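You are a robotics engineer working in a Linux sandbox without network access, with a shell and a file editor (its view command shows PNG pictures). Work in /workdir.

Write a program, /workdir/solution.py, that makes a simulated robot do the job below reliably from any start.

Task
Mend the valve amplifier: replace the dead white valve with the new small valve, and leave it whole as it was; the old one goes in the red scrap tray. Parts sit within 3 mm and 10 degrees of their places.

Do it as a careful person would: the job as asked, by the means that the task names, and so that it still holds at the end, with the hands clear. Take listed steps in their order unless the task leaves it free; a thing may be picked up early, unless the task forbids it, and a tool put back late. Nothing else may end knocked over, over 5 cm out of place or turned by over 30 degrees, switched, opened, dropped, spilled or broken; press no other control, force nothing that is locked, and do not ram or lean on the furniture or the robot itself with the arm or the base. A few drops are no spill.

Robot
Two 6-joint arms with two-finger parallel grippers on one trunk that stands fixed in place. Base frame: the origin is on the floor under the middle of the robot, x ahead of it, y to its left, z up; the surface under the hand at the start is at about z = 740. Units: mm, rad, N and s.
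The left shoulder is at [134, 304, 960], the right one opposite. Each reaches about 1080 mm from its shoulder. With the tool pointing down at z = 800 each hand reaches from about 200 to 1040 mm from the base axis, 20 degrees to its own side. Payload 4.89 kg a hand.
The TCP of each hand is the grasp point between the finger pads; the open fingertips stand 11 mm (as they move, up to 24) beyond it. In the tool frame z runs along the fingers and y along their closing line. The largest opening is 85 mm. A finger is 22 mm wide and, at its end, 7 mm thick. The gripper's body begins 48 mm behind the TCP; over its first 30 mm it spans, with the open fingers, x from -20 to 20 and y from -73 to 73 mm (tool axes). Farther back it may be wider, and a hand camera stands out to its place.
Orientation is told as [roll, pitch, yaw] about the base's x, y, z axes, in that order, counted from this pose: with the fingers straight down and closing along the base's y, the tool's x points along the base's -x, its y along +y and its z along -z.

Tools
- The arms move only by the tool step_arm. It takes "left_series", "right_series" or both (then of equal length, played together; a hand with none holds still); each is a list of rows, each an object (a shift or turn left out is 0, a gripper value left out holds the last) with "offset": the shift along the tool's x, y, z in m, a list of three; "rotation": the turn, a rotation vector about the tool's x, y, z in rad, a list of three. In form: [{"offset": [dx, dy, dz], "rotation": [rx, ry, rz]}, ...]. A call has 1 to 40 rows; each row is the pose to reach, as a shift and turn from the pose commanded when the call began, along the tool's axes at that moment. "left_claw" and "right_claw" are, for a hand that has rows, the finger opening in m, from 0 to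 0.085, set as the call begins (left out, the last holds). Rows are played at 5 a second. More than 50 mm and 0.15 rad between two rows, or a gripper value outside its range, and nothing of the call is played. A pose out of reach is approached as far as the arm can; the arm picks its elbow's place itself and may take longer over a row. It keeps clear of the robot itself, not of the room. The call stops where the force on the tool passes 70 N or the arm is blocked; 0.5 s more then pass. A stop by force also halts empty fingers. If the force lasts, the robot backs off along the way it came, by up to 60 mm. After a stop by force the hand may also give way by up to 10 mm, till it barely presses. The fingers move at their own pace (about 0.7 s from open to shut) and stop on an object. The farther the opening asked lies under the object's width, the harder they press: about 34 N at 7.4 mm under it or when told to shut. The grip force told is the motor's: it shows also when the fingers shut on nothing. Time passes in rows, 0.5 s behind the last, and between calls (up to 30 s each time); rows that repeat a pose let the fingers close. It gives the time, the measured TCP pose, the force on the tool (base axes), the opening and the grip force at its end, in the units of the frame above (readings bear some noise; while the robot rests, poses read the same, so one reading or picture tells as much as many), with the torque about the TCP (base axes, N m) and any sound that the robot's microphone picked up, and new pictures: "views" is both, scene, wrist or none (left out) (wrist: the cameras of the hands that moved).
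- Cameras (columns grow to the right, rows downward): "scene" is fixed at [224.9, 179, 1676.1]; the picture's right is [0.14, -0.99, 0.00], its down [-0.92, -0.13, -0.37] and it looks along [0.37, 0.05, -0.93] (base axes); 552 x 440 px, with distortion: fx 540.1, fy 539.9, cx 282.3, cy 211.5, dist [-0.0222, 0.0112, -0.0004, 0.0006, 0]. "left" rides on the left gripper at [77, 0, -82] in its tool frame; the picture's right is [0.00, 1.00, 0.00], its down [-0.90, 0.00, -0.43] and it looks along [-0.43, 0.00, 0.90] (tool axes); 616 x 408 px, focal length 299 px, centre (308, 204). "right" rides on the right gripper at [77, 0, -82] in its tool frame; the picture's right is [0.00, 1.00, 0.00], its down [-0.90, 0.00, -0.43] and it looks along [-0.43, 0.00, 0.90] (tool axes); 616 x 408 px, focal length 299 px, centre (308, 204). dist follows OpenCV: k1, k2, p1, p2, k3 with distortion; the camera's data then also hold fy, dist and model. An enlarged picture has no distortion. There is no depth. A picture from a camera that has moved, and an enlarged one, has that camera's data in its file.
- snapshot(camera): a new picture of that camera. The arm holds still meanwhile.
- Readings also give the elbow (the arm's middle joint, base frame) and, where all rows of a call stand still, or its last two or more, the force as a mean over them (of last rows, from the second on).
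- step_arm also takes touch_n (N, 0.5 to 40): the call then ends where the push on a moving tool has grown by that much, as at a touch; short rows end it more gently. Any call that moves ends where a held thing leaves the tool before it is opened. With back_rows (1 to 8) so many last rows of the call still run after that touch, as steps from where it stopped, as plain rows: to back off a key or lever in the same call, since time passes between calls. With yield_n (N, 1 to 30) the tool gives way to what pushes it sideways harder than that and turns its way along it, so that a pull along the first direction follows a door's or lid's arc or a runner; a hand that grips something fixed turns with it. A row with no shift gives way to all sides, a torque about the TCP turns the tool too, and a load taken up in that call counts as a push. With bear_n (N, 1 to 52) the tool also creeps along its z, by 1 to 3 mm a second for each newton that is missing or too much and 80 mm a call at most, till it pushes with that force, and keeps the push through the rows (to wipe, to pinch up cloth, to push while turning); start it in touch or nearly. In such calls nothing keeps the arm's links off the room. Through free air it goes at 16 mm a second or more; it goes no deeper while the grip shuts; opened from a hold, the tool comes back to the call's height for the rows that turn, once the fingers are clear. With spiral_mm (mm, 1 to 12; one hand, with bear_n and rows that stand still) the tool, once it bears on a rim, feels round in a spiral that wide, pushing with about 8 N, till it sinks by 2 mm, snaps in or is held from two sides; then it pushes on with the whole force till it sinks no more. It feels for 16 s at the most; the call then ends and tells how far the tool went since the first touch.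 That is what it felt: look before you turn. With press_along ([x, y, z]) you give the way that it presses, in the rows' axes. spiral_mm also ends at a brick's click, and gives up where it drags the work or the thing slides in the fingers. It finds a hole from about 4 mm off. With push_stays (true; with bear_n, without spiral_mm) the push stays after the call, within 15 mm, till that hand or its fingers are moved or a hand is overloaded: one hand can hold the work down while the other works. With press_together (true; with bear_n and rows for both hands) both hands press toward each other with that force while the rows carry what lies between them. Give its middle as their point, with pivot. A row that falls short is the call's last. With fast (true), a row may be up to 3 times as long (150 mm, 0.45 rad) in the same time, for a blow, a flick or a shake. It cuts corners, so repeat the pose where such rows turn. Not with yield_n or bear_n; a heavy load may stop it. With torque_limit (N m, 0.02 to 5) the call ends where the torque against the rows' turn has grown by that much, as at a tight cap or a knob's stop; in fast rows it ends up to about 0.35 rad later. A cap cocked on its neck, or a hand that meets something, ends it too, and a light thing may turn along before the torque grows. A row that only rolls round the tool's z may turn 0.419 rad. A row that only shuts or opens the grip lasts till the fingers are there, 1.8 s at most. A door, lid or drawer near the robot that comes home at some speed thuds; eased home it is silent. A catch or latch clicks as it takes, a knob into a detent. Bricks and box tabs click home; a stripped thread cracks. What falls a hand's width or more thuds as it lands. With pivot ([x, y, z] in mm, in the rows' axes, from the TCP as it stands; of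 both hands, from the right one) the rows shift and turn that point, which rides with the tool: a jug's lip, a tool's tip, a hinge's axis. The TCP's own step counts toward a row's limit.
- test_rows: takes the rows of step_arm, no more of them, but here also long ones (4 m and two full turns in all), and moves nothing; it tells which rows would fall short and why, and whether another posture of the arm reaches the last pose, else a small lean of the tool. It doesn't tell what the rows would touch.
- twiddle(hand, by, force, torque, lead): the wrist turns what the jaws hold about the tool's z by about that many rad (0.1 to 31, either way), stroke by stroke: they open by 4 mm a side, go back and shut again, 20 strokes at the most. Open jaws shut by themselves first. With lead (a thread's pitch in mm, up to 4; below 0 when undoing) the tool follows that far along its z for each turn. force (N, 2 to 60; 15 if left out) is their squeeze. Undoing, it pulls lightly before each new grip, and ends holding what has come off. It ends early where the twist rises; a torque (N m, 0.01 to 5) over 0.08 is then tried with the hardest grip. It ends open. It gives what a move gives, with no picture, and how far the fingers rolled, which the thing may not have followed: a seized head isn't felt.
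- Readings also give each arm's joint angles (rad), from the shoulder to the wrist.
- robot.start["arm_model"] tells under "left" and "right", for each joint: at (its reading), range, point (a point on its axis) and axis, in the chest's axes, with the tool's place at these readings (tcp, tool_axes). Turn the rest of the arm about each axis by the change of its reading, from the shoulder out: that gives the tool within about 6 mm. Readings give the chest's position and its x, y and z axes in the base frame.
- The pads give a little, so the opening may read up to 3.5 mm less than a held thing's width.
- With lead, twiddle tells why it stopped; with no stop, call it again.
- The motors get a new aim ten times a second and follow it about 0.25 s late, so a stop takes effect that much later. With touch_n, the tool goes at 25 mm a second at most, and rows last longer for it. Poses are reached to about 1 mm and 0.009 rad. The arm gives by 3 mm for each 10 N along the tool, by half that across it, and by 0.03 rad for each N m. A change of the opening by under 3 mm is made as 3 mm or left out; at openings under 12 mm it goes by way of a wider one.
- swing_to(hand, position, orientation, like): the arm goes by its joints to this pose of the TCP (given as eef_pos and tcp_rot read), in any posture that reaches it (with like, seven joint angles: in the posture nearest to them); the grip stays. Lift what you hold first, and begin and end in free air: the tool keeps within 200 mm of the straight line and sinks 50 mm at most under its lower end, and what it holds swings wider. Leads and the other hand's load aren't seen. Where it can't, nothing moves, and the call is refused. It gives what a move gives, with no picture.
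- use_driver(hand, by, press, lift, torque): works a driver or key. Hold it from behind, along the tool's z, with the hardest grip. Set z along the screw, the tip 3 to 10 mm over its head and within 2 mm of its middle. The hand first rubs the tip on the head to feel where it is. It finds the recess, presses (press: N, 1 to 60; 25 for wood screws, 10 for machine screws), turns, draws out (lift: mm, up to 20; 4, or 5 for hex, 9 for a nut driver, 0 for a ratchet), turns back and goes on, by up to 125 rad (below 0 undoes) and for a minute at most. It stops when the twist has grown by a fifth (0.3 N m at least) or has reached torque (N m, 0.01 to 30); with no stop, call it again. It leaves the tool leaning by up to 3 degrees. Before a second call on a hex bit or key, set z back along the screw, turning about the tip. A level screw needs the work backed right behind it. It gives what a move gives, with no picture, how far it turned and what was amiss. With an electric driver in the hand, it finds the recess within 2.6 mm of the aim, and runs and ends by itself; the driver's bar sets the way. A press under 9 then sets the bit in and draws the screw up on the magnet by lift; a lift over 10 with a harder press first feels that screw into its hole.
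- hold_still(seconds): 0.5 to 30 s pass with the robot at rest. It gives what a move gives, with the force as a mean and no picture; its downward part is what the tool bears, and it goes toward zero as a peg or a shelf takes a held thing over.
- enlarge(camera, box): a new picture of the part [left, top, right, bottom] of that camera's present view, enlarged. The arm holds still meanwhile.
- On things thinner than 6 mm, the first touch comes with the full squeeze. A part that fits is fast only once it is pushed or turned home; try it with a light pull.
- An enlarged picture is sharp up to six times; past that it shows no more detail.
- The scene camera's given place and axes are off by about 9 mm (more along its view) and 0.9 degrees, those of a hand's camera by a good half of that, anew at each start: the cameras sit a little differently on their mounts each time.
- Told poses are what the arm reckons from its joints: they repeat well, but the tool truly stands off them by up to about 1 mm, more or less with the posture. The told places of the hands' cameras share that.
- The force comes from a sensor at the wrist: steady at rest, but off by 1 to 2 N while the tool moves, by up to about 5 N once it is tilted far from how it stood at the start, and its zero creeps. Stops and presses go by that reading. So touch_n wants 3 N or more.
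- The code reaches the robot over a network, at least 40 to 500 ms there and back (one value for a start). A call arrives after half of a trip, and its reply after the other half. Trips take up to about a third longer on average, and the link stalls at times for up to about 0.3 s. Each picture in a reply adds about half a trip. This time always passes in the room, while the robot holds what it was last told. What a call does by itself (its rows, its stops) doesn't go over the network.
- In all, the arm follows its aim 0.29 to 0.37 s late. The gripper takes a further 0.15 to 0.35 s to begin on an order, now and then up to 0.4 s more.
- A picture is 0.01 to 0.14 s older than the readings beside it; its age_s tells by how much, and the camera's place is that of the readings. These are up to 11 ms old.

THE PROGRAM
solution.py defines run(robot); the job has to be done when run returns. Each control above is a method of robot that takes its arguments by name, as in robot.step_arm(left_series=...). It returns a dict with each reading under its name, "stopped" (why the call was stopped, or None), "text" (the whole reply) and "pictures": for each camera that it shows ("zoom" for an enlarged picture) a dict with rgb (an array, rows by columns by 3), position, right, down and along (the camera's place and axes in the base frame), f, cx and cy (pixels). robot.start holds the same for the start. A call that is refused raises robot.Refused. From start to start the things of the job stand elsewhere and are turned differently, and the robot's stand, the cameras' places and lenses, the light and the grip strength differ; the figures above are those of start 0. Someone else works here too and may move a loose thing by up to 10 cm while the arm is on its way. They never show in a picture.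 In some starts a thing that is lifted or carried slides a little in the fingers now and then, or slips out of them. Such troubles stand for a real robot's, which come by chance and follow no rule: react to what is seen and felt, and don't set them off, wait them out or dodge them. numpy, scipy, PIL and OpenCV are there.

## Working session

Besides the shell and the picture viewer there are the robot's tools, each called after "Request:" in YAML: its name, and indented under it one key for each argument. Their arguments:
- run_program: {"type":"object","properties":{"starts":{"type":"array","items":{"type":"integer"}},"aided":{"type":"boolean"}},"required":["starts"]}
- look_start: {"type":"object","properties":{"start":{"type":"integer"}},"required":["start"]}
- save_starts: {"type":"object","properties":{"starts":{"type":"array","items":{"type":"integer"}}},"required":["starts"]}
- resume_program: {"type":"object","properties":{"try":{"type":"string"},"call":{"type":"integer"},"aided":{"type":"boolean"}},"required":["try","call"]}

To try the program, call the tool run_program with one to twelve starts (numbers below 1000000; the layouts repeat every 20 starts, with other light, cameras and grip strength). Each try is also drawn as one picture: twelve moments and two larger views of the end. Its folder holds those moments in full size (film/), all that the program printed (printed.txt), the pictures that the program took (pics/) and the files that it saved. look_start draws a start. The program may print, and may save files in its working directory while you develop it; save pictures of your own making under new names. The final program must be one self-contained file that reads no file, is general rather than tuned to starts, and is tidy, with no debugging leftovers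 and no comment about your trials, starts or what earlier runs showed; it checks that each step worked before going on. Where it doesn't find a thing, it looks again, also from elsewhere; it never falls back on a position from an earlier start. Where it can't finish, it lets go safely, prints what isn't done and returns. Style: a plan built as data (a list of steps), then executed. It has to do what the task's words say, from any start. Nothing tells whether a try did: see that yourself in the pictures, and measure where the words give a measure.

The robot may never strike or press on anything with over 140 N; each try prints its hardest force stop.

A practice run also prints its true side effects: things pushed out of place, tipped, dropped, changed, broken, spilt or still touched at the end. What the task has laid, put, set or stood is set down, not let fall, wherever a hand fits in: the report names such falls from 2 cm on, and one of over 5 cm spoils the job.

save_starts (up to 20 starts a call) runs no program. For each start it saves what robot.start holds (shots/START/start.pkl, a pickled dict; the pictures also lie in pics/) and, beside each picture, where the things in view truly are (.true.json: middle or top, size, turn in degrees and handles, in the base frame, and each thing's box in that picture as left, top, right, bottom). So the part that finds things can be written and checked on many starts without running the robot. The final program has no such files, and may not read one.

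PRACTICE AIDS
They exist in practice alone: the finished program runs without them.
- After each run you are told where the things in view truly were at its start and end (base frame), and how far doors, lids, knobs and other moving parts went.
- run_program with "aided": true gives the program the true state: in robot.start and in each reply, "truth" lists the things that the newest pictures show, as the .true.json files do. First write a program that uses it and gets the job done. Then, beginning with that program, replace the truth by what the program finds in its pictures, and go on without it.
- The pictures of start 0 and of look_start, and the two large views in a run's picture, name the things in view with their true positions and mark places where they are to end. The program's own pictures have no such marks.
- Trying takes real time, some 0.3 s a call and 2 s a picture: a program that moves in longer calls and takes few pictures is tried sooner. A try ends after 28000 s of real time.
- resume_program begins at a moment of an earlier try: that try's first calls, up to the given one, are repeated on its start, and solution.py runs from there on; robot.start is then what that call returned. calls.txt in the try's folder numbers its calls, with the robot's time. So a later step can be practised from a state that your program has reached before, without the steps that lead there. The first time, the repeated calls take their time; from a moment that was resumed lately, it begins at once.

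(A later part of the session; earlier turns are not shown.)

```bash
cd /workdir && sed -n 420,740p dev/p3_job.py
```

```text
        if part.kind is VALVE:
            self.find(part)
        if part.where == "lying":
            raise Trouble("the %s does not stand" % part.name)
        lift = 100 if part is self.can and part.where != "standing" else 30
        grip = self.approach(part, top_grips(part.kind), lift)
        score, pose, view = self.sight(part, part.pose)
        if part is self.can and upside_down(view, pose):
            self.turn_over(part)
            raise Trouble("the can stood upside down")
        if score < 0.35:
            raise self.lose(part, "is not where it was")
        if part is self.can:
            self.note(part, part.where, pose)
        self.grasp(part, grip, lift)

    def take_by_side(self, part, places):
        """Take an upright part so that it can be laid at one of these places."""
        self.grasp(part, self.approach(part, grips_round(part.kind, LEANS), 25, self.sequel(part, places)), 25)

    def turn_over(self, part):
        """Lay down a part that stands on its head, so that it can be picked up the right way round."""
        self.take_by_side(part, self.rests(part))
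        self.note_grip(part, rigid(Z * part.kind.length, X * math.pi) @ self.grip)
        self.lay_better(self.stands(part))

    # ---- putting down

    def carry(self, places, hover, ignore=(), sequel=None):
        """Bring the held part over the best of these places, anew if it has swung; return that place."""
        for _ in range(3):
            grip = self.grip
            pose = self.pilot.reach(self.placings(places, grip, hover), None, ignore, self.held.gape - 6, sequel).note
            self.inspect()
            if np.linalg.norm(turn_of(inverse(grip) @ self.grip)) < 0.15:
                break
        return pose

    def lay_better(self, places):
        """Lay the held part on the bench so that it can be taken anew for one of these places."""
        part, then = self.held, self.sequel(self.held, places)

        def retaking(pose):
            grips = [(cost, grip) for cost, grip in side_grips(part.kind, LEANS) if grip[2, 0] < 0]
            best = self.pilot.choose(self.takings(frame(pose[:3, 3], pose[:3, 2], Z), grips, 40), part.gape, (), then)
            return best.cost if best else 5.0

        self.set_down(self.carry(self.rests(part), 55, (), retaking), "lying")

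    def deliver(self, places, hover):
        """Carry the held part; if it is held too awkwardly for these places, lay it down to take it anew."""
        with contextlib.suppress(NoRoom):
            pose = self.carry(places, hover)
            if self.grip_seen or self.held_by_top():
                return pose
        self.lay_better(places)
        raise Trouble("the part was held awkwardly")

    def feel_down(self, goal, beyond):
        """Go down to goal and on, slowly at the end. Returns how far short of goal it touched, or None."""
        slow = moved(goal, Z * 4)
        rows = between(self.arm.aim, slow, 4.0, 0.05) + between(slow, moved(goal, -Z * beyond), 1.3, 0.05)
        return float((self.arm.pose - goal)[2, 3]) if self.arm.play(rows, touch_n=5) else None

    def press(self, force, rows, **options):
        self.arm.play([self.arm.aim] * rows, bear_n=force, press_along=self.arm.downward, **options)

    def feel_in(self, goal, beyond, spiral):
        """Like feel_down, but where the held part lands on a rim, feel round for the hole."""
        short = self.feel_down(goal, beyond)
        if short is not None and 6 < short < 20 and spiral:
            self.press(6, 3, spiral_mm=spiral)
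            short = float((self.arm.pose - goal)[2, 3])
        return short

    def set_down(self, pose, where):
        """The held part hangs over its place: lower it till it rests there, and let go."""
        part, goal = self.held, pose @ self.grip
        self.arm.line(moved(goal, Z * max(20.0, (self.arm.aim - goal)[2, 3])), rest=1)
        short = self.feel_in(goal, 12.0, 6 if part.kind is VALVE and where == "standing" else 0)
        if short is None or short > (8 if self.grip_seen or where == "standing" else 35):
            self.arm.line(moved(self.arm.aim, Z * 25), 10.0)
            raise Trouble("the %s found no footing" % part.name)
        self.release(where, pose)

    def release(self, where, pose):
        part = self.held
        self.arm.fingers(part.gape - 6)
        self.note(part, where, pose)
        self.arm.line(backed(self.arm.aim, 55), 10.0, rest=1)

    def stand_up(self, part):
        """Get a part that is lying, lost or in the hand to stand."""
        self.take(part, self.stands(part))
        if part.where != "hand":
            return
        now = bearing(self.held_pose()[:3, 0])
        pose = self.deliver([(cost + 0.2 * abs(wrap(bearing(pose[:3, 0]) - now)), pose)
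                             for cost, pose in self.stands(part)], 35)
        if part.kind is VALVE:
            self.check_place(BLOCK, self.block, "block", self.find_block)
        self.set_down(pose, "standing")
        score, pose, _ = self.sight(part, pose)
        if score < 0.35:
            raise self.lose(part, "does not stand")
        if part is self.can:
            self.note(part, "standing", pose)

    def check_place(self, template, pose, name, find):
        """With the hand over the tray or the block, see that it is still there."""
        seen = self.glance(template, pose, [name])
        if seen.score < 0.3 or apart(seen.pose, pose) > 9:
            find()
            raise Trouble("the %s is not where it was" % name)

    def push_home(self, part):
        """The held part hangs over the socket: lower it, feel it in and press till it clicks."""
        self.arm.heard = ""
        for twist in degrees(0, 5, -5) if part.kind is VALVE else [0.0]:
            seated = self.seat(part) @ spin(twist) @ self.grip
            self.arm.line(moved(seated, Z * 20), 5.0, rest=1)
            if (self.feel_in(seated, 5.0, 4) or 0) < 6:
                break
        else:
            self.arm.line(moved(seated, Z * 30), 4.0)
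            raise Trouble("the %s does not go in" % part.name)
        self.press(30, 6)
        if not self.clicked():
            self.press(42, 6)
        self.release("socket", self.seat(part))
        if not self.clicked():
            self.note(part, "loose")
            raise Trouble("the %s has not clicked home" % part.name)

    def clicked(self):
        heard = self.arm.heard
        return max(heard.rfind("snap"), heard.rfind("click")) > heard.rfind("pop")

    def let_go(self):
        """Put whatever is in the hand on the bench, as gently as may be."""
        for places, where in ((self.stands, "standing"), (self.rests, "lying")):
            with contextlib.suppress(*self.mishaps):
                if self.held:
                    self.set_down(self.carry(places(self.held), 35), where)
        with contextlib.suppress(*self.mishaps):
            if self.held:
                self.feel_down(moved(self.arm.aim, -Z * 4), self.arm.aim[2, 3] - TABLE)
                self.release("lost", None)


class Job(Handler):
    """The steps of the repair. Each takes up from whatever state a failed try has left."""

    def __init__(self, robot):
        super().__init__(robot)
        self.spare = Arm(robot, "right")

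    def survey(self):
        self.spare.line(moved(attitude(0), (420, -350, 1100)), 45, 0.14)
        self.room.put("unseen", np.eye(4), [((900, 200, TABLE), (600, 600, 265), 0)])
        for x, y in ((680, 170), (800, 170), (560, 170), (680, 0), (680, 300)):
            around = np.array([x, y, TABLE])
            self.eyes.visit(around, 470, pitch=0.25)
            self.overviews = [self.eyes.shoot(around)]
            found = search(self.overviews, standing_can(DECK), around, 280, 4)
            if found.score > 0.55:
                break
        else:
            raise Trouble("the blue can is not to be seen")
        self.note_socket(found.pose @ spin(math.pi))
        for x, y in ((90, -90), (40, 250)):
            self.eyes.visit(self.near(x, y), 430)
            self.overviews.append(self.eyes.shoot(self.near(x, y)))
        views = [self.masked(view) for view in self.overviews]
        wall = search(views[-1:], WALL, self.near(0, 500), (0, 220), 4, 0, 0.1)
        leaflet = search(views, LEAFLET, self.near(220, 60), (100, 200), 8, 0, 0.3)
        if wall.score > 0.4:
            self.room.put("wall", wall.pose, [((0, 500, 0), (2000, 500, 2000), 0)])
        self.room.put("leaflet", leaflet.pose, [((10, 0, 148), (12, 214, 152), 0)])
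        self.room.forget("unseen")

    def calibrate(self):
        views, target = [], self.near(0, 0, DECK + 60)
        for yaw, pitch, distance, aside in (
                (1.5, 0, 175, (0, 0)), (0.4, 0.1, 230, (0.65, -0.1)), (0, -0.1, 300, (0, -0.3)),
                (-0.4, 0.1, 230, (-0.65, -0.1)), (-1.5, 0, 175, (0, 0)), (0, 0, 175, (0, 0))):
            self.eyes.visit(target, distance, yaw, pitch, aside)
            views.append(self.eyes.shoot(target, 65))
        found = calibrate(views, self.seat(self.can))
        if found.score < 0.6:
            self.eyes.error[:] = 0
            raise Trouble("the views of the can do not agree")
        self.note_socket(found.pose)

    def find_things(self):
        right, left = self.overviews[-2:]
        block = search([self.masked(left)], BLOCK, self.near(0, 300), (250, 170))
        tray = search([self.masked(right)], TRAY, self.near(0, -190), (250, 150))
        if block.score > BLOCK.least:
            self.note_block(block.pose)
        else:
            self.find_block()
        if tray.score > TRAY.least:
            self.note_tray(tray.pose)
        else:
            self.find_tray()
        self.find(self.new)

    def remove_can(self):
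        can = self.can
        if can.where == "lost":
            self.find(can)
        if can.where not in ("lying", "hand") and can.pose[2, 3] > TABLE + 20:
            self.take_by_top(can)
        self.stand_up(can)

    def read_key(self):
        found = self.study(self.old, self.seat(self.old), (180, 210, 150, 300, 60), (1, 1, 1))
        if not found or not found.score:
            raise Trouble("the dead valve's stripe is not to be seen")
        self.note_socket(frame(self.socket[:3, 3], Z, found.pose[:3, 0]))
        self.room.forget("unseen")

    def scrap_old(self):
        old = self.old
        if old.where != "hand":
            self.find_tray()
        self.take(old, self.beds())
        if old.where in ("socket", "loose"):
            self.take_by_side(old, self.beds())
        if old.where == "hand":
            pose = self.deliver(self.beds(), 45)
            self.check_place(TRAY, self.tray, "tray", self.find_tray)
            self.set_down(pose, "tray")
        self.find(old)
        if old.where != "tray":
            raise Trouble("the dead valve is not in the tray")

    def stand_new(self):
        self.stand_up(self.new)

    def fit_new(self):
        new = self.new
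        self.take_by_top(new)
        self.carry([(0.0, self.seat(new))], 30)
        hover = moved(self.seat(new), Z * 20)
        for _ in range(3):
            found = stripe(self.inspect(), self.held_pose())
            if found.score < 0.35:
                self.stand_up(new)
                raise Trouble("the new valve's stripe is not to be seen")
            self.note_grip(new, inverse(found.pose) @ self.arm.pose)
            if np.abs(place(self.held_pose(), ring(16, 0)) - place(hover, ring(16, 0)))[:, :2].max() < 0.5:
                break
            self.carry([(0.0, self.seat(new))], 20)
        self.push_home(new)
        self.find(new)
        off = inverse(self.seat(new)) @ new.pose
        if np.linalg.norm(off[:3, 3]) > 4 or abs(bearing(off[:3, 0])) > math.radians(8):
            raise Trouble("the new valve does not sit in its place")
        self.note(new, "socket", self.seat(new))

    def fit_can(self):
        can = self.can
        self.take_by_top(can)
        if apart(self.held_pose(), self.socket) > 8 or self.held_pose()[2, 3] > DECK + 80:
            self.carry([(0.0, self.seat(can))], 105, (self.new.name,))
            self.arm.line(moved(self.seat(can) @ self.grip, Z * 96), rest=1)
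            if self.arm.line(moved(self.seat(can) @ self.grip, Z * 22), 5.0, rest=2, touch_n=6):
                self.arm.line(moved(self.arm.aim, Z * (DECK + 105 - self.held_pose()[2, 3])), 10.0)
                raise Trouble("the can does not go over the valve")
        self.inspect()
        self.push_home(can)
        self.eyes.visit(self.near(0, 0, DECK + 60), 200, pitch=-0.2)
        score, pose, _ = self.sight(can, self.seat(can), (1, 1, 3))
        if score < 0.5 or np.linalg.norm((pose - self.socket)[:3, 3]) > 4:
            raise self.lose(can, "does not sit in its place")

    def draw_back(self):
        self.pilot.reach([Option(cost, [moved(attitude(0), self.near(x, y, DECK + 250))])
                          for cost, (x, y) in enumerate(((-200, 220), (-140, 220), (-140, 120), (-100, 0)))])


Step = namedtuple("Step", "name action tries")

PLAN = [
    Step("survey the bench", Job.survey, 3),
    Step("find the socket", Job.calibrate, 3),
    Step("find the tray, the block and the new valve", Job.find_things, 3),
    Step("take the can off and stand it aside", Job.remove_can, 10),
    Step("find the way round that the socket is keyed", Job.read_key, 2),
    Step("lay the dead valve in the red tray", Job.scrap_old, 10),
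    Step("see where the block is now", Job.find_block, 2),
    Step("stand the new valve in its block", Job.stand_new, 10),
    Step("push the new valve home", Job.fit_new, 10),
    Step("put the can back on", Job.fit_can, 10),
    Step("see that the dead valve is still in the tray", Job.scrap_old, 4),
    Step("draw the hand back", Job.draw_back, 2),
]


def run(robot):
    job = Job(robot)
    for number, step in enumerate(PLAN):
        for _ in range(step.tries):
            try:
                step.action(job)
                break
            except job.mishaps as mishap:
                print("%s: %s" % (step.name, mishap))
        else:
            job.let_go()
            print("Not done: " + "; ".join(left.name for left in PLAN[number:]))
            return
    print("The valve is replaced.")
```

```bash
cd /workdir && cat dev/p2_vision.py
```

```text
# ------------------------------------------------------------------------------------ pictures

Look = namedtuple("Look", "shade warm red grain")
Match = namedtuple("Match", "points pixels normals weights")
Find = namedtuple("Find", "score pose")


class View:
    """A picture of the hand camera, as maps of shade, warmth, redness and grain."""

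    def __init__(self, picture, mount_error, distance):
        self.told = frame(picture["position"], picture["along"], np.array(picture["right"]))
        self.mount_error = mount_error
        self.focal, self.centre = picture["f"], np.array([picture["cx"], picture["cy"]]) - 0.5
        self.scale = self.focal / distance
        self.rgb = picture["rgb"].astype(np.float32)
        self.sharp = self.maps(0.8)
        self.soft = self.maps(max(0.6, 0.7 * self.scale))

    def maps(self, blur):
        rgb = cv2.GaussianBlur(self.rgb, (0, 0), blur)
        floor = 0.1 * float(rgb.mean()) + 3
        light, shade = np.log(rgb + floor), np.log(rgb.mean(axis=2) + floor)
        slope = np.hypot(*np.gradient(shade)) * np.float32(self.scale)
        grain = cv2.GaussianBlur(slope, (0, 0), 1.5 * self.scale)
        return np.dstack([shade, light[..., 0] - light[..., 2], light[..., 0] - light[..., 1], grain])

    def relief(self, blur):
        """Maps of shade, warmth, and the way that the edges within blur mm run, as a doubled angle."""
        down, right = np.nan_to_num(np.gradient(self.sharp[..., 0])) * np.float32(self.scale)
        energy, *ways = (cv2.GaussianBlur(image, (0, 0), blur * self.scale)
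                         for image in (right ** 2 + down ** 2, right ** 2 - down ** 2, 2 * right * down))
        return np.dstack([self.sharp[..., :2], *(ways / (energy + 0.03 ** 2))]) + 0 * self.sharp[..., :1]

    @property
    def pose(self):
        return self.told @ rigid(self.mount_error[:3], self.mount_error[3:])

    def project(self, points, pose=None):
        local = place(inverse(self.pose if pose is None else pose), points)
        return self.centre + self.focal * local[..., :2] / np.maximum(local[..., 2:], 1.0)

    def without(self, boxes, margin=0.0):
        """This view with all that these rounded boxes cover blanked out."""
        blind = np.zeros(self.rgb.shape[:2], np.uint8)
        corners = np.array(list(itertools.product((-1, 1), repeat=3)))
        camera = self.pose
        for pose, half, rounding in boxes:
            points = place(pose, corners * half)
            halo = (rounding + margin) * np.array([camera[:3, :3] @ heading(a) for a in circle(10)])
            points = (points[:, None] + halo).reshape(-1, 3)
            points = points[(points - camera[:3, 3]) @ camera[:3, 2] > 10]
            if len(points) > 2:
                cv2.fillConvexPoly(blind, cv2.convexHull(self.project(points).astype(np.int32)), 1)
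        view = copy.copy(self)
        view.sharp, view.soft = (np.where(blind[..., None], np.float32("nan"), m) for m in (self.sharp, self.soft))
        return view

    @staticmethod
    def read(maps, pixels):
        flat = pixels.reshape(-1, pixels.shape[-2], 2).astype(np.float32)
        values = cv2.remap(maps, flat, None, cv2.INTER_LINEAR, borderValue=[math.nan] * 4)
        return values.reshape(*pixels.shape[:-1], maps.shape[2])

    def means(self, points):
        """The mean look of each row of points; NaN where too few of them are in sight."""
        values = self.read(self.soft, self.project(points))
        seen = np.isfinite(values[..., 0]).sum(axis=-1)
        total = np.nansum(values, axis=-2).T
        return Look(*np.where(seen >= min(5, 0.4 * points.shape[-2]), total / np.maximum(seen, 1), np.nan))


# A template has groups of probe points in a thing's frame, and a rule that turns their mean looks
# into clues which are about 1 each where the thing is. Laid gives the thing's pose at (x, y, yaw).
class Template(namedtuple("Template", "probes rule laid period least drum", defaults=[0.5, None])):
    @property
    def centre(self):
        return place(inverse(self.laid(0)), self.laid(0)[2, 3] * Z)

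    @property
    def size(self):
        return max(np.linalg.norm(points - self.centre, axis=1).max() for points in self.probes.values())

    def yaw_of(self, pose):
        return bearing((pose @ inverse(self.laid(0)))[:3, 0])


def lattice(xs, ys, zs):
    return np.array(list(itertools.product(xs, ys, zs)), float)


def ring(radius, z, count=12):
    return np.array([heading(a) * radius + Z * z for a in circle(count)])


def oblong(x, y, z):
    steps = np.linspace(-0.75, 0.75, 5)
    return np.vstack([lattice([side], steps * y, [z]) for side in (-x, x)] +
                     [lattice(steps * x, [side], [z]) for side in (-y, y)])


def standing(floor):
    return lambda yaw: rigid(Z * floor, Z * yaw)


def scan(views, template, spots, yaws):
    """The best score of a template among the spots (x, y) and yaws, and where it was reached."""
    best, shifts = (-math.inf, None, None), np.column_stack([spots, np.zeros(len(spots))])[:, None]
    for yaw in yaws:
        probes = {name: shifts + place(template.laid(yaw), points) for name, points in template.probes.items()}
        clues = np.tanh([template.rule(**{name: view.means(p) for name, p in probes.items()}) for view in views])
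        seen = np.isfinite(clues).sum(axis=0)
        clues = np.where(seen > 0, np.nansum(clues, axis=0) / np.maximum(seen, 1), 0.2)
        scores = clues.mean(axis=0) + clues.min(axis=0).clip(max=0.2) - 0.2
        if scores.max() > best[0]:
            best = (float(scores.max()), spots[scores.argmax()], yaw)
    return best


def search(views, template, centre, reach, step=5.0, yaw=0.0, swing=math.pi):
    """Scan the ground about centre coarsely, then ever more finely about the best place."""
    reach, turn, swing = np.broadcast_to(reach, 2), min(0.26, swing / 3), min(swing, template.period / 2)
    for _ in range(3):
        xs, ys = (np.arange(-r, r + step / 2, step) for r in reach)
        yaws = yaw + np.arange(-swing, swing + 1e-3, turn) if template.period else [yaw]
        score, centre, yaw = scan(views, template, lattice(xs, ys, [0])[:, :2] + centre[:2], yaws)
        reach, step, swing, turn = (step * 1.2,) * 2, step * 0.3, turn, turn / 3
    return Find(score, moved(template.laid(yaw), [*centre, 0]))


def standing_can(floor):
    def rule(rim, wall, mouth, around):
        return [(around.warm - rim.warm) / 0.6, (around.warm - wall.warm) / 0.5, -rim.warm / 0.7,
                (mouth.warm - rim.warm + 0.5) / 0.8]

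    probes = {"rim": ring(17, CAN.length), "wall": np.vstack([ring(19, 15, 7), ring(19, 55, 7)]),
              "mouth": ring(4, CAN.length - 5, 4), "around": np.vstack([ring(27, CAN.length), ring(34, 0)])}
    return Template(probes, rule, standing(floor), 0.0, 0.6, CAN.drum)


def filled_block_rule(edge, corners, around, **_):
    return [(edge.red - around.red) / 0.25, (corners.red - around.red) / 0.25, edge.warm / 0.5]


def block_rule(hole, collar, **rest):
    return [(collar.shade - hole.shade) / 1.2, (collar.red - rest["around"].red) / 0.25, *filled_block_rule(**rest)]


def tray_rule(floor, **sides):
    return [floor.red / 0.7] + [(sides["rim%d" % i].red - sides["beyond%d" % i].red) / 0.9 for i in range(4)]


def leaflet_rule(foot, below, left, beyond_left, right, beyond_right):
    return [(foot.shade - below.shade) / 0.9, (left.shade - beyond_left.shade) / 0.9,
            (right.shade - beyond_right.shade) / 0.9]


def wall_rule(bench, wall, beyond):
    return [(bench.warm - wall.warm) / 0.3, (bench.warm - beyond.warm) / 0.3]


BLOCK = Template({"hole": ring(7, 20, 6), "collar": ring(14, 22), "edge": oblong(27, 27, 22),
                  "corners": lattice((-26, 26), (-26, 26), [22]), "around": oblong(35, 35, 22)},
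                 block_rule, standing(TABLE), math.pi / 2, 0.5, HOLE)
FILLED_BLOCK = BLOCK._replace(rule=filled_block_rule, drum=None)
TRAY = Template({"floor": lattice((-40, 0, 40), (-25, 0, 25), [4]),
                 **{"rim%d" % i: side for i, side in enumerate(np.split(oblong(62, 42, 32), 4))},
                 **{"beyond%d" % i: side for i, side in enumerate(np.split(oblong(69, 49, 32), 4))}},
                tray_rule, standing(TABLE), math.pi)
LEAFLET = Template({"foot": lattice([0], np.linspace(-200, 200, 17), (4, 14)),
                    "below": lattice([0], np.linspace(-200, 200, 17), (-6, -20)),
                    **{name: lattice([0], ys, np.linspace(5, 80, 5)) for name, ys in (
                        ("left", (195, 205)), ("beyond_left", (216, 226)),
                        ("right", (-195, -205)), ("beyond_right", (-216, -226)))}},
                   leaflet_rule, lambda yaw: standing(TABLE)(yaw) @ rigid(turn=Y * 0.46), math.tau)
WALL = Template({name: lattice(np.linspace(-200, 150, 15), ys, [0]) for name, ys in (
    ("bench", (-12, -5)), ("wall", (5, 12)), ("beyond", (25, 40)))}, wall_rule, standing(TABLE), math.tau)


def outline(view, drum, pose):
    """Points of a drum's outline, their pixels, and the way across the edge in which the map rises."""
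    eye, core = place(inverse(pose), view.pose[:3, 3]), Z * (drum.low + drum.high) / 2
    facing, half = bearing(eye), math.acos(min(0.9, drum.radius / math.hypot(*eye[:2])))
    marks = [(heading(facing + side * half) * drum.radius + Z * z, Z, core)
             for side in (-1, 1) for z in np.arange(drum.low + 2, drum.high - 1, 3.0)]
    arcs = [(drum.radius + drum.lip, drum.low, eye[2] < drum.low)]
    if drum.is_top or eye[2] < drum.high + 20:
        arcs.append((drum.radius, drum.high, drum.is_top and eye[2] > drum.high))
    for radius, z, face_seen in arcs:
        marks += [(heading(facing + a) * radius + Z * z, heading(facing + a + math.pi / 2), core)
                  for a in circle(48) - math.pi if (abs(a) > half) == face_seen]
    for radius, z, lighter in drum.ledges:
        marks += [(heading(a) * radius + Z * z, heading(a + math.pi / 2), heading(a) * (radius - lighter) + Z * z)
                  for a in facing + np.linspace(-0.7, 0.7, 9) if eye[2] > z + 40]
    points, directions, darker = np.array(marks).transpose(1, 0, 2)
    pixels = view.project(place(pose, points))
    normals = unit(view.project(place(pose, points + 0.1 * directions)) - pixels)[:, ::-1] * [1, -1]
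    normals *= np.sign(np.sum(normals * (pixels - view.project(place(pose, darker))), axis=1, keepdims=True))
    return points, pixels, normals


def match(view, drum, pose, reach):
    """Look for the drum's edges within reach of where they would be at this pose."""
    points, pixels, normals = outline(view, drum, pose)
    gap = max(2, round(0.7 * view.scale))
    span = round(reach * view.scale) + gap + 1
    offsets = np.arange(-span, span + 1)
    tracks = pixels[:, None] + offsets[:, None] * normals[:, None]
    values, colours = view.read(view.sharp, tracks)[..., drum.channel], view.read(view.rgb, tracks)
    rises = np.nan_to_num(values[:, 2 * gap:] - values[:, :-2 * gap])
    peaks = (rises * np.exp(-0.5 * (offsets[gap:-gap] / span) ** 2)).argmax(axis=1)
    crest = np.abs(offsets - offsets[peaks + gap, None]) <= gap + 1
    mass = np.linalg.norm(np.gradient(np.nan_to_num(colours), axis=1), axis=2) ** 3 * crest + 1e-12
    shifts = (mass * offsets).sum(axis=1) / mass.sum(axis=1)
    weights = np.clip(rises[np.arange(len(points)), peaks] / drum.step, 0, 1)
    keep = np.isfinite(values).all(axis=1)
    return Match(points[keep], (pixels + shifts[:, None] * normals)[keep], normals[keep], weights[keep])


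def misfit(view, found, pose, camera=None):
    """How far, in mm, the edges that were found lie from the outline at this pose."""
    return np.sum((view.project(place(pose, found.points), camera) - found.pixels) * found.normals, axis=1) / view.scale


def agreement(view, found, pose):
    return float(np.sum(found.weights * (np.abs(misfit(view, found, pose)) < 0.7)) / max(len(found.weights), 30))


def settle(misfits, found, values, spread, tolerance):
    """Robust least squares. Each picture's edges count as eight readings that are good to 0.2 mm."""
    trust = np.concatenate([f.weights ** 2 * 8 / max(len(f.weights), 20) / 0.2 ** 2 for f in found])
    for _ in range(5):
        now = misfits(values)
        slope = np.array([misfits(values + 1e-3 * step) - now for step in np.diag(spread)]) / 1e-3
        weights = trust / (1 + (now / tolerance) ** 2)
        values = values - spread * np.linalg.solve(slope * weights @ slope.T + np.eye(len(spread)),
                                                   slope @ (weights * now) + values / spread)
    return values


def align(views, drum, model, spread, reaches=(5.0, 2.5, 1.2, 1.2)):
    """Fit the pose model(values) to the drum's edges; spread is how far each value may be from 0."""
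    def misfits(guess):
        return np.concatenate([misfit(view, f, model(guess)) for view, f in zip(views, found)])

    values = np.zeros(len(spread))
    for reach in reaches:
        found = [match(view, drum, model(values), reach) for view in views]
        values = settle(misfits, found, values, np.array(spread), 0.3 * reach)
    return Find(float(np.mean([agreement(view, f, model(values)) for view, f in zip(views, found)])), model(values))


def in_fingers(tool, pose, shifts, swing):
    """A held part's pose once swung between the pads, and shifts across, between and along them."""
    swung = turned(pose, tool[:3, 3], tool[:3, 1] * swing)
    return swung, shifts @ np.array([np.cross(tool[:3, 1], swung[:3, 2]), tool[:3, 1], swung[:3, 2]])


def align_held(view, drum, tool, pose, spread):
    return align([view], drum, lambda v: moved(*in_fingers(tool, pose, v[:3], v[3])), spread, (2.0, 1.2, 1.2))


def comb(view, drum, candidates):
    """The pose whose outline lies best on edges. Each candidate is a pose, shifts of it and their costs."""
    best = Find(-math.inf, None)
    for pose, shifts, costs in candidates:
        points, _, normals = outline(view, drum, pose)
        pixels, gap = view.project(place(pose, points) + shifts[:, None]), 0.6 * view.scale * normals
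        rises = (view.read(view.sharp, pixels + gap) - view.read(view.sharp, pixels - gap))[..., drum.channel]
        scores = np.nan_to_num(np.clip(rises / drum.step, -0.3, 1), nan=0.3).mean(axis=1) - costs
        if scores.max() > best.score:
            best = Find(scores.max(), moved(pose, shifts[scores.argmax()]))
    return best.pose


def search_held(view, drum, tool, pose):
    """The likeliest pose of a held part that was at this pose and may have slid or swung since."""
    shifts = lattice(np.arange(-3, 3.1), [0], np.arange(-36, 10.1))
    costs = np.abs(shifts) @ (0.015, 0, 0.004)
    return comb(view, drum, [(*in_fingers(tool, pose, shifts, swing), costs + 0.3 * abs(swing))
                             for swing in degrees(*range(-35, 36))])


def align_resting(view, drum, pose):
    """Fit a thing that rests on the level, some mm from this pose, to the drum's edges."""
    def swung(start, angle):
        return turned(start, place(start, Z * (drum.low + drum.high) / 2), Z * angle)

    shifts = lattice(*[np.arange(-12, 12.1)] * 2, [0])
    costs = 0.008 * np.linalg.norm(shifts, axis=1)
    pose = comb(view, drum, [(swung(pose, a), shifts, costs + 0.3 * abs(a)) for a in degrees(*range(-12, 13, 3))])
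    return align([view], drum, lambda v: moved(swung(pose, v[2]), v * [1, 1, 0]), (2, 2, 0.06), (2.0, 1.2, 1.2))


def sliding(pose):
    return lambda values: moved(pose, values)


def pinpoint(view, template, pose, reach):
    """Search closely for a thing about this pose; its edges, if it has a drum, refine it and add to its score."""
    centre, yaw, finds = place(pose, template.centre), template.yaw_of(pose), []
    for span in (1, reach):
        found = search([view], template, centre, span, 3, yaw, 0.3 if span < 20 else math.pi / 2)
        if template.drum:
            edges = align_resting(view, template.drum, found.pose)
            found = Find(found.score + 0.8 * (edges.score - 0.55), edges.pose if edges.score > 0.55 else found.pose)
        finds.append(found)
    return max(finds, key=lambda find: find.score)


def arc(radius, z, half):
    return np.array([heading(a) * radius + Z * z for a in np.linspace(-half, half, 4)])


class Faces:
    """Many poses of a round part in one view, each with its x axis turned to the camera."""

    def __init__(self, view, blur, feet, axes):
        self.view, self.maps, self.gap, self.feet = view, view.relief(blur), 1.2 * blur, feet[:, None]
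        eye = view.pose[:3, 3] - feet
        across = unit(np.cross(axes, eye))
        self.frames, self.eye_height = np.stack([np.cross(across, axes), across, axes], axis=1), np.sum(eye * axes, 1)
        right, down = unit(view.project(feet + 70 * axes) - view.project(feet + 10 * axes)).T
        self.run = np.column_stack([down ** 2 - right ** 2, -2 * right * down])[:, None]

    def read(self, points):
        return self.view.read(self.maps, self.view.project(self.feet + points @ self.frames))

    def lengthwise(self, points):
        """1 where the edges at these points run along the part, -1 where across it."""
        return np.sum(self.read(points)[..., 2:] * self.run, axis=2)

    def rims(self, drum):
        """How the drum's map rises across its two sides and its two ends."""
        def marks(gap):
            radius, zs = drum.radius + gap, np.linspace(drum.low + 3, drum.high - 3, 4)
            for way, z in ((-1, drum.low), (1, drum.high)):
                yield lattice([0], [way * radius], zs)
                in_sight = way * (self.eye_height - z) > 0
                yield arc(radius, z + way * gap, 1.1) * np.where(in_sight[:, None, None], [-1, 1, 1], 1)

        return [(self.read(outer) - self.read(inner))[..., drum.channel] / drum.step
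                for inner, outer in zip(marks(-self.gap), marks(self.gap))]


def valve_signs(faces):
    """A dark base and a light dome; pins, glass and rods run lengthwise, the collar and the micas across."""
    along = [arc(8, 6, 1.2), arc(8, 55, 1.2)] + [lattice([0], [y], (50, 57, 64)) for y in (-14.5, 14.5)]
    across = [arc(16, 36.5, 0.4), arc(12.1, 44.3, 0.5), arc(12.1, 66.6, 0.5), arc(13, 72.5, 0.5)]
    return [*faces.rims(VALVE.drum), (faces.read(arc(9, 78, 1.0)) - faces.read(arc(16, 25, 1.1)))[..., 0] / 0.6,
            *(faces.lengthwise(points) for points in along), *(-faces.lengthwise(points) for points in across)]


def can_signs(faces):
    return [*faces.rims(CAN.drum), -faces.read(lattice([20], [0], (8, 33, 58, 84)))[..., 1] / 0.5]


def likeness(views, kind, blur, middles, axes):
    """How much each of these poses looks like the part, from the mean of its signs and the two weakest."""
    signs = valve_signs if kind is VALVE else can_signs
    found = np.mean([[np.nan_to_num(np.clip(sign, -0.5, 1), nan=0.2).mean(axis=1)
                      for sign in signs(Faces(view, blur, middles - axes * kind.length / 2, axes))]
                     for view in views], axis=0)
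    return 0.75 * found.mean(axis=0) + 0.25 * np.sort(found, axis=0)[:2].mean(axis=0)


def hunt(views, kind, centre, reach, gaps):
    """The likeliest pose of a part that lies, leans or stands within reach (x, y) of centre.

    Poses are drawn at random, and the best are bred ever more finely. Gaps tells how far points
    are from the fixed things, which the part neither sinks into nor floats over.
    """
    def rated(blur, middles, axes):
        gap = gaps(middles)
        keep = (kind.girth - 6 < gap) & (gap < kind.girth + 26 + 25 * np.abs(axes[:, 2]))
        return np.column_stack([likeness(views, kind, blur, middles[keep], axes[keep]), middles[keep], axes[keep]])

    dice, low = np.random.default_rng(0), np.r_[centre[:2] - reach, TABLE + kind.girth - 4]
    pool = np.vstack([rated(4.0, dice.uniform(low, np.r_[centre[:2] + reach, DECK + 85], (25000, 3)),
                            unit(dice.normal(size=(25000, 3)) * [1, 1, 0.55]))
                      for _ in range(4 + int(np.prod(reach) / 1200))])
    for blur, best, brood, step in ((3.0, 800, 20, 5.0), (2.5, 400, 25, 3.5), (2.0, 150, 25, 2.5),
                                    (1.4, 60, 30, 1.5), (1.0, 30, 40, 1.0), (1.0, 10, 50, 0.5)):
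        pool = np.repeat(pool[np.argsort(-pool[:, 0])[:best]], brood, axis=0)
        noise = dice.normal(0, step, (len(pool), 6)) * (np.arange(len(pool)) % brood > 0)[:, None]
        pool = rated(blur, pool[:, 1:4] + noise[:, :3], unit(pool[:, 4:] + noise[:, 3:] / 35))
    score, at, axis = np.split(pool[pool[:, 0].argmax()], [1, 4])
    axis = -axis if kind is CAN and axis[2] < 0 else axis
    return Find(float(score[0]), frame(at - axis * kind.length / 2, axis, Z if abs(axis[2]) < 0.97 else -X))


def align_free(views, drum, pose):
    """Fit a part at about this pose to the drum's edges in several views."""
    def model(values):
        return moved(turned(pose, place(pose, Z * (drum.low + drum.high) / 2), pose[:3, :2] @ values[3:]), values[:3])

    return align(views, drum, model, (2, 2, 2, 0.06, 0.06), (2.0, 1.2, 1.2))


def whiteness(views, valve):
    """How much lighter a valve's dome is than its plate: about 0.8 if it is dead, 0.1 if it is sound."""
    steps = []
    for view in views:
        faces = Faces(view, 1.0, valve[None, :3, 3], valve[None, :3, 2])
        dome, plate = (faces.read(np.vstack(arcs))[0, :, 0] for arcs in (
            [arc(11, 76, 1.0), arc(10, 78, 0.7), arc(8, 80, 1.0)], [arc(9, z, 1.1) for z in (50, 55, 60)]))
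        steps.append(np.percentile(dome, 20) - np.median(plate))
    return float(np.median(np.nan_to_num(steps, nan=0.4)))


def calibrate(views, can):
    """Find how the camera sits on its mount, and the can's place, from several views of the can."""
    shifts = [(search([view], standing_can(DECK), can[:3, 3], 24, 3).pose - can)[:3, 3] for view in views]
    poses = [align([view], CAN.drum, sliding(moved(can, shift)), (4, 4, 6)).pose for view, shift in zip(views, shifts)]
    values, spread = np.zeros(9), np.array([5, 5, 5, 0.012, 0.012, 0.012, 10, 10, 0.5])

    def misfits(guess):
        pose, mount = moved(can, guess[6:]), rigid(guess[:3], guess[3:6])
        return np.concatenate([misfit(view, f, pose, view.told @ mount) for view, f in zip(views, found)])

    for tolerance in (5.0, 0.6, 0.4):
        found = [match(view, CAN.drum, pose, 1.3) for view, pose in zip(views, poses)]
        values = settle(misfits, found, values, spread, tolerance)
        views[0].mount_error[:] = values[:6]
        poses = [moved(can, values[6:])] * len(views)
    return Find(float(np.median([agreement(view, f, poses[0]) for view, f in zip(views, found)])), poses[0])


def stripe(view, pose):
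    """How plainly the valve's stripe shows, and the valve's pose with its x axis through the stripe."""
    facing = bearing(place(inverse(pose), view.pose[:3, 3]))
    angles = facing + np.radians(np.arange(-78, 78.1, 0.5))
    points = np.array([[heading(a) * VALVE.drum.radius + Z * z for z in (19, 22, 25, 28, 31)] for a in angles])
    shade = np.median(view.read(view.sharp, view.project(place(pose, points)))[..., 0], axis=1)
    count, step = len(shade) - 40, np.nan_to_num
    at = {k: shade[20 + k:20 + k + count] for k in (-20, -18, -7, 7, 18, 20)}
    plain = step(np.minimum(at[-7] - np.maximum(at[-18], at[-20]), at[7] - np.maximum(at[18], at[20])))
    best = plain.argmax()
    mass = np.maximum(plain - 0.5 * plain[best], 0) * (np.abs(np.arange(count) - best) < 14) + 1e-12
    return Find(float(plain[best]), pose @ spin(float(mass @ angles[20:-20] / mass.sum())))


def upside_down(view, can):
    """Whether a standing can shows the thin rim of its foot, and not the broad ring of its top."""
    mouth, inner, rim = view.means(np.array([place(can, ring(r, CAN.length, 24)) for r in (10, 16, 19.5)])).shade
    return rim - inner > 0.5 and inner - mouth < 0.3


class Eyes:
    """Takes the hand camera to where it sees a place, and takes pictures."""

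    def __init__(self, pilot):
        self.pilot, self.arm, self.room = pilot, pilot.arm, pilot.room
        picture = self.arm.robot.start["pictures"][self.arm.side]
        self.mount = inverse(self.arm.pose) @ frame(picture["position"], picture["along"], np.array(picture["right"]))
        self.size, self.focal = np.array(picture["rgb"].shape[1::-1]), picture["f"]
        self.error = np.zeros(6)

    def shoot(self, target, radius=math.inf, own=False):
        """A picture of the ball of this radius about target; own if that is the thing in the hand."""
        local = place(inverse(self.arm.pose @ self.mount @ rigid(self.error[:3], self.error[3:])), target)
        depth = max(local[2], 30.0)
        half = self.size * np.clip(self.focal * radius / depth / self.size[1], 1 / 12, 1 / 2)
        centre = np.clip(self.size / 2 + self.focal * local[:2] / depth, half, self.size - half)
        box = [int(round(edge)) for edge in np.r_[centre - half, centre + half]]
        picture = self.arm.robot.enlarge(camera=self.arm.side, box=box)["pictures"]["zoom"]
        view, fingers = View(picture, self.error, depth), finger_boxes(self.arm.pose, self.arm.opening)
        if own:
            return view.without(fingers[:2])
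        return view.without(fingers + ball_boxes(self.arm.pose, self.pilot.load), 2.0)

    def visit(self, target, distance, yaw=0.0, pitch=0.35, aside=(0.0, 0.0), bulk=70):
        """Bring target before the camera, aside from the middle of the picture by these slopes.

        Nothing known should be in the line of sight, but for what lies within bulk of the target.
        """
        loaded, options = len(self.pilot.load) > 0, []
        asides = [(-0.55, -0.25), (0.55, -0.25)] if loaded else [aside]
        for turn, nod, roll, farther, slopes in itertools.product(
                (0, 0.5, -0.5, 1, -1, 2, -2), (0, -0.2, -0.4, -0.65), (0, 0.2, -0.2, 0.4), (1, 1.3), asides):
            tool = attitude(yaw + turn, pitch + nod, roll)
            camera = tool @ self.mount
            ray = camera[:3, :3] @ unit(np.r_[slopes, 1.0])
            pose = moved(tool, target - farther * distance * ray - camera[:3, 3])
            options.append(Option(abs(turn) + 2 * (abs(nod) + abs(roll)) + 4 * (farther - 1), [pose], ray))

        def hidden(ray):
            gaps = self.room.gaps(target - np.outer(np.arange(bulk, distance, 15), ray), ("unseen",))
            return 3.0 * np.clip(1 - gaps.min() / 14, 0, 1)

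        self.pilot.reach(options, None if loaded else FULLY_OPEN, sequel=hidden)
```

```bash
cd /workdir && cat dev/build.sh dev/x_play.py dev/x_drop.py; ls runs | tail -15; cat dev/lg
```

```text
#!/bin/bash
cd /workdir; cat dev/p1_motion.py dev/p2_vision.py dev/p3_job.py > /tmp/final.py
if [ "$1" = final ]; then cp /tmp/final.py solution.py; else cat /tmp/final.py dev/hook.py $1 > solution.py; fi
python -m py_compile solution.py && rm -rf __pycache__ && wc -l /tmp/final.py


# ---- development only: put parts in awkward places and let the program get them back
import random as _random
_rng = _random.Random()
def _drop(job, part, kind):
    for _ in range(25):
        a = _rng.uniform(0, math.tau); want = None; high = _rng.uniform(8, 25)
        wall = job.room.groups["wall"][0][0] if "wall" in job.room.groups else None
        if kind == "block": at = job.block[:3, 3] + heading(a) * _rng.uniform(22, 36) + Z * 23; want = a; high = 5
        if kind == "tray": at = place(job.tray, heading(a) * [62, 42, 0]) + Z * 34; want = a; high = 5
        if kind == "deck": at = job.near(_rng.uniform(-30, 30), _rng.uniform(-100, 70), DECK + 14); high = 5
        if kind == "knobs": at = job.near(_rng.uniform(-85, -70), _rng.uniform(-80, 150), DECK - 10); want = 0; high = 5
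        if kind == "gap": at = job.near(job.near(0, 0)[0] * 0 + job.tray[0, 3] - job.socket[0, 3] + _rng.uniform(-30, 30), -133, DECK + 2); want = 0; high = 3
        if kind == "side": at = job.near(_rng.uniform(-20, 80), 243, DECK + 2); want = 0; high = 3
        if kind == "front": at = job.near(-72, _rng.uniform(-90, 160), DECK - 15); want = math.pi / 2; high = 3
        if kind == "wall": at = place(wall, (_rng.uniform(-200, -50), -500 - 45, 0)); at[2] = TABLE + 5; want = 0; high = 3
        options = []
        for yaw in circle(24):
            tool = attitude(yaw); held = tool @ inverse(job.grip)
            low = part.kind.length / 2 * abs(held[2, 2]) + part.kind.girth
            off = 0 if want is None else abs(math.sin(bearing(held[:3, 2]) - want))
            if off < 0.2: options.append(Option(_rng.random(), [moved(tool, at + Z * (low + high) - middle(part.kind, held))]))
            if want is None and off > 0: pass
        with contextlib.suppress(NoRoom):
            job.pilot.reach(options, None, (), part.gape); break
    _say("INJECT", part.name, kind); _print("x: DROP", part.name, kind)
    job.lose(part, ""); job.arm.fingers(part.gape); job.arm.line(moved(job.arm.aim, Z * 50), rest=8)
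def _get(job, part):
    for i in range(6):
        try:
            job.take(part, job.beds())
            if part.where in ("hand", "tray", "standing"): return
        except job.mishaps as t: print("play:", t)
    raise Trouble("gave up")
def _level(job, part):
    """hold it level under a hand that points down"""
    if part.where == "hand" and abs(job.grip[2, 2]) < 0.25: return
    if part.where in ("standing", "socket"): job.take_by_side(part, job.rests(part))
    if part.where == "hand": job.lay_better(job.beds())
    job.find(part); job.grasp(part, job.approach(part, side_grips(part.kind, degrees(0, 12, -12)), 40), 40)
def _play_about(job):
    for part, kinds in ((job.old, _rng.sample(["tray", "deck", "front"], 2) + ["gap"]), (job.new, _rng.sample(["block", "block", "side", "front"], 2))):
        try:
            for kind in kinds:
                _level(job, part); _drop(job, part, kind); _get(job, part); print("got:", part.name, part.where)
            if part is job.old and part.where == "hand": job.scrap_old()
        except job.mishaps as t:
            print("play:", part.name, t); job.let_go(); job.room.forget("unseen")
PLAN = PLAN[:5] + [_named(Step("play", _play_about, 1))]


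# ---- development only: let parts fall now and then
import random as _random
_rng = _random.Random(); _budget = [6]; _play = Arm.play; _seen = {}
def _play2(self, poses, claw=None, **o):
    job = _jobs[0] if _jobs else None
    if job and self is job.arm and job.held and claw is None and not o and len(poses) > 6 and _budget[0] and _seen.get(job.held.name, 0) < 3 \
            and _rng.random() < (0.55 if apart(poses[0], poses[-1]) > 40 else 0.06):
        _budget[0] -= 1; _seen[job.held.name] = _seen.get(job.held.name, 0) + 1; k = _rng.randrange(1, len(poses) - 2); shut = 2 * job.held.kind.radius - 10
        _play(self, poses[:k]); _say("INJECT", job.held.name, middle(job.held.kind, job.held_pose())); _print("x: DROP " + job.held.name)
        watch, self.watch = self.watch, None
        _play(self, poses[k:k + 2], claw=self.opening + 10); self.watch = watch
        _play(self, [self.aim] * 2, claw=shut)
        return _play(self, poses[k + 2:])
    return _play(self, poses, claw, **o)
Arm.play = _play2
PLAN = [s._replace(tries=min(s.tries, 8)) for s in PLAN]
025_start206
025_start207
025_start208
025_start209
025_start211
026_start212
026_start213
026_start214
026_start215
026_start216
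026_start217
027_start212
027_start214
027_start215
027_start216
#!/bin/bash
# lg run from to  [all]
f=$(ls -d /workdir/runs/$1 | head -1)/log.txt
awk -v a=${2:-0} -v b=${3:-9999} '{s=substr($0,2,3)+0; if (substr($0,1,1)!="[" || (s>=a && s<=b)) print}' $f | { if [ -z "$4" ]; then grep -v "  arm .*o [0-9.]*  *$"; else cat; fi; } | sed 's/the force on the tool changed by as much as was asked.*/TOUCH/; s/  */ /g; s/^\[ *\([0-9]*\) [0-9.]*\]/\1/; s/\.0\([],]\)/\1/g; s/ cpu .*//; s/\[ /[/g; s/ small valve//; s/ white valve//; s/blue shielding //' | awk '$2=="align"{if($3==n){if($4>s){s=$4;l=$0}}else{if(l)print l;n=$3;s=$4;l=$0};next}{if(l)print l;l="";n="";print}END{if(l)print l}' | cut -c1-${W:-150}
```

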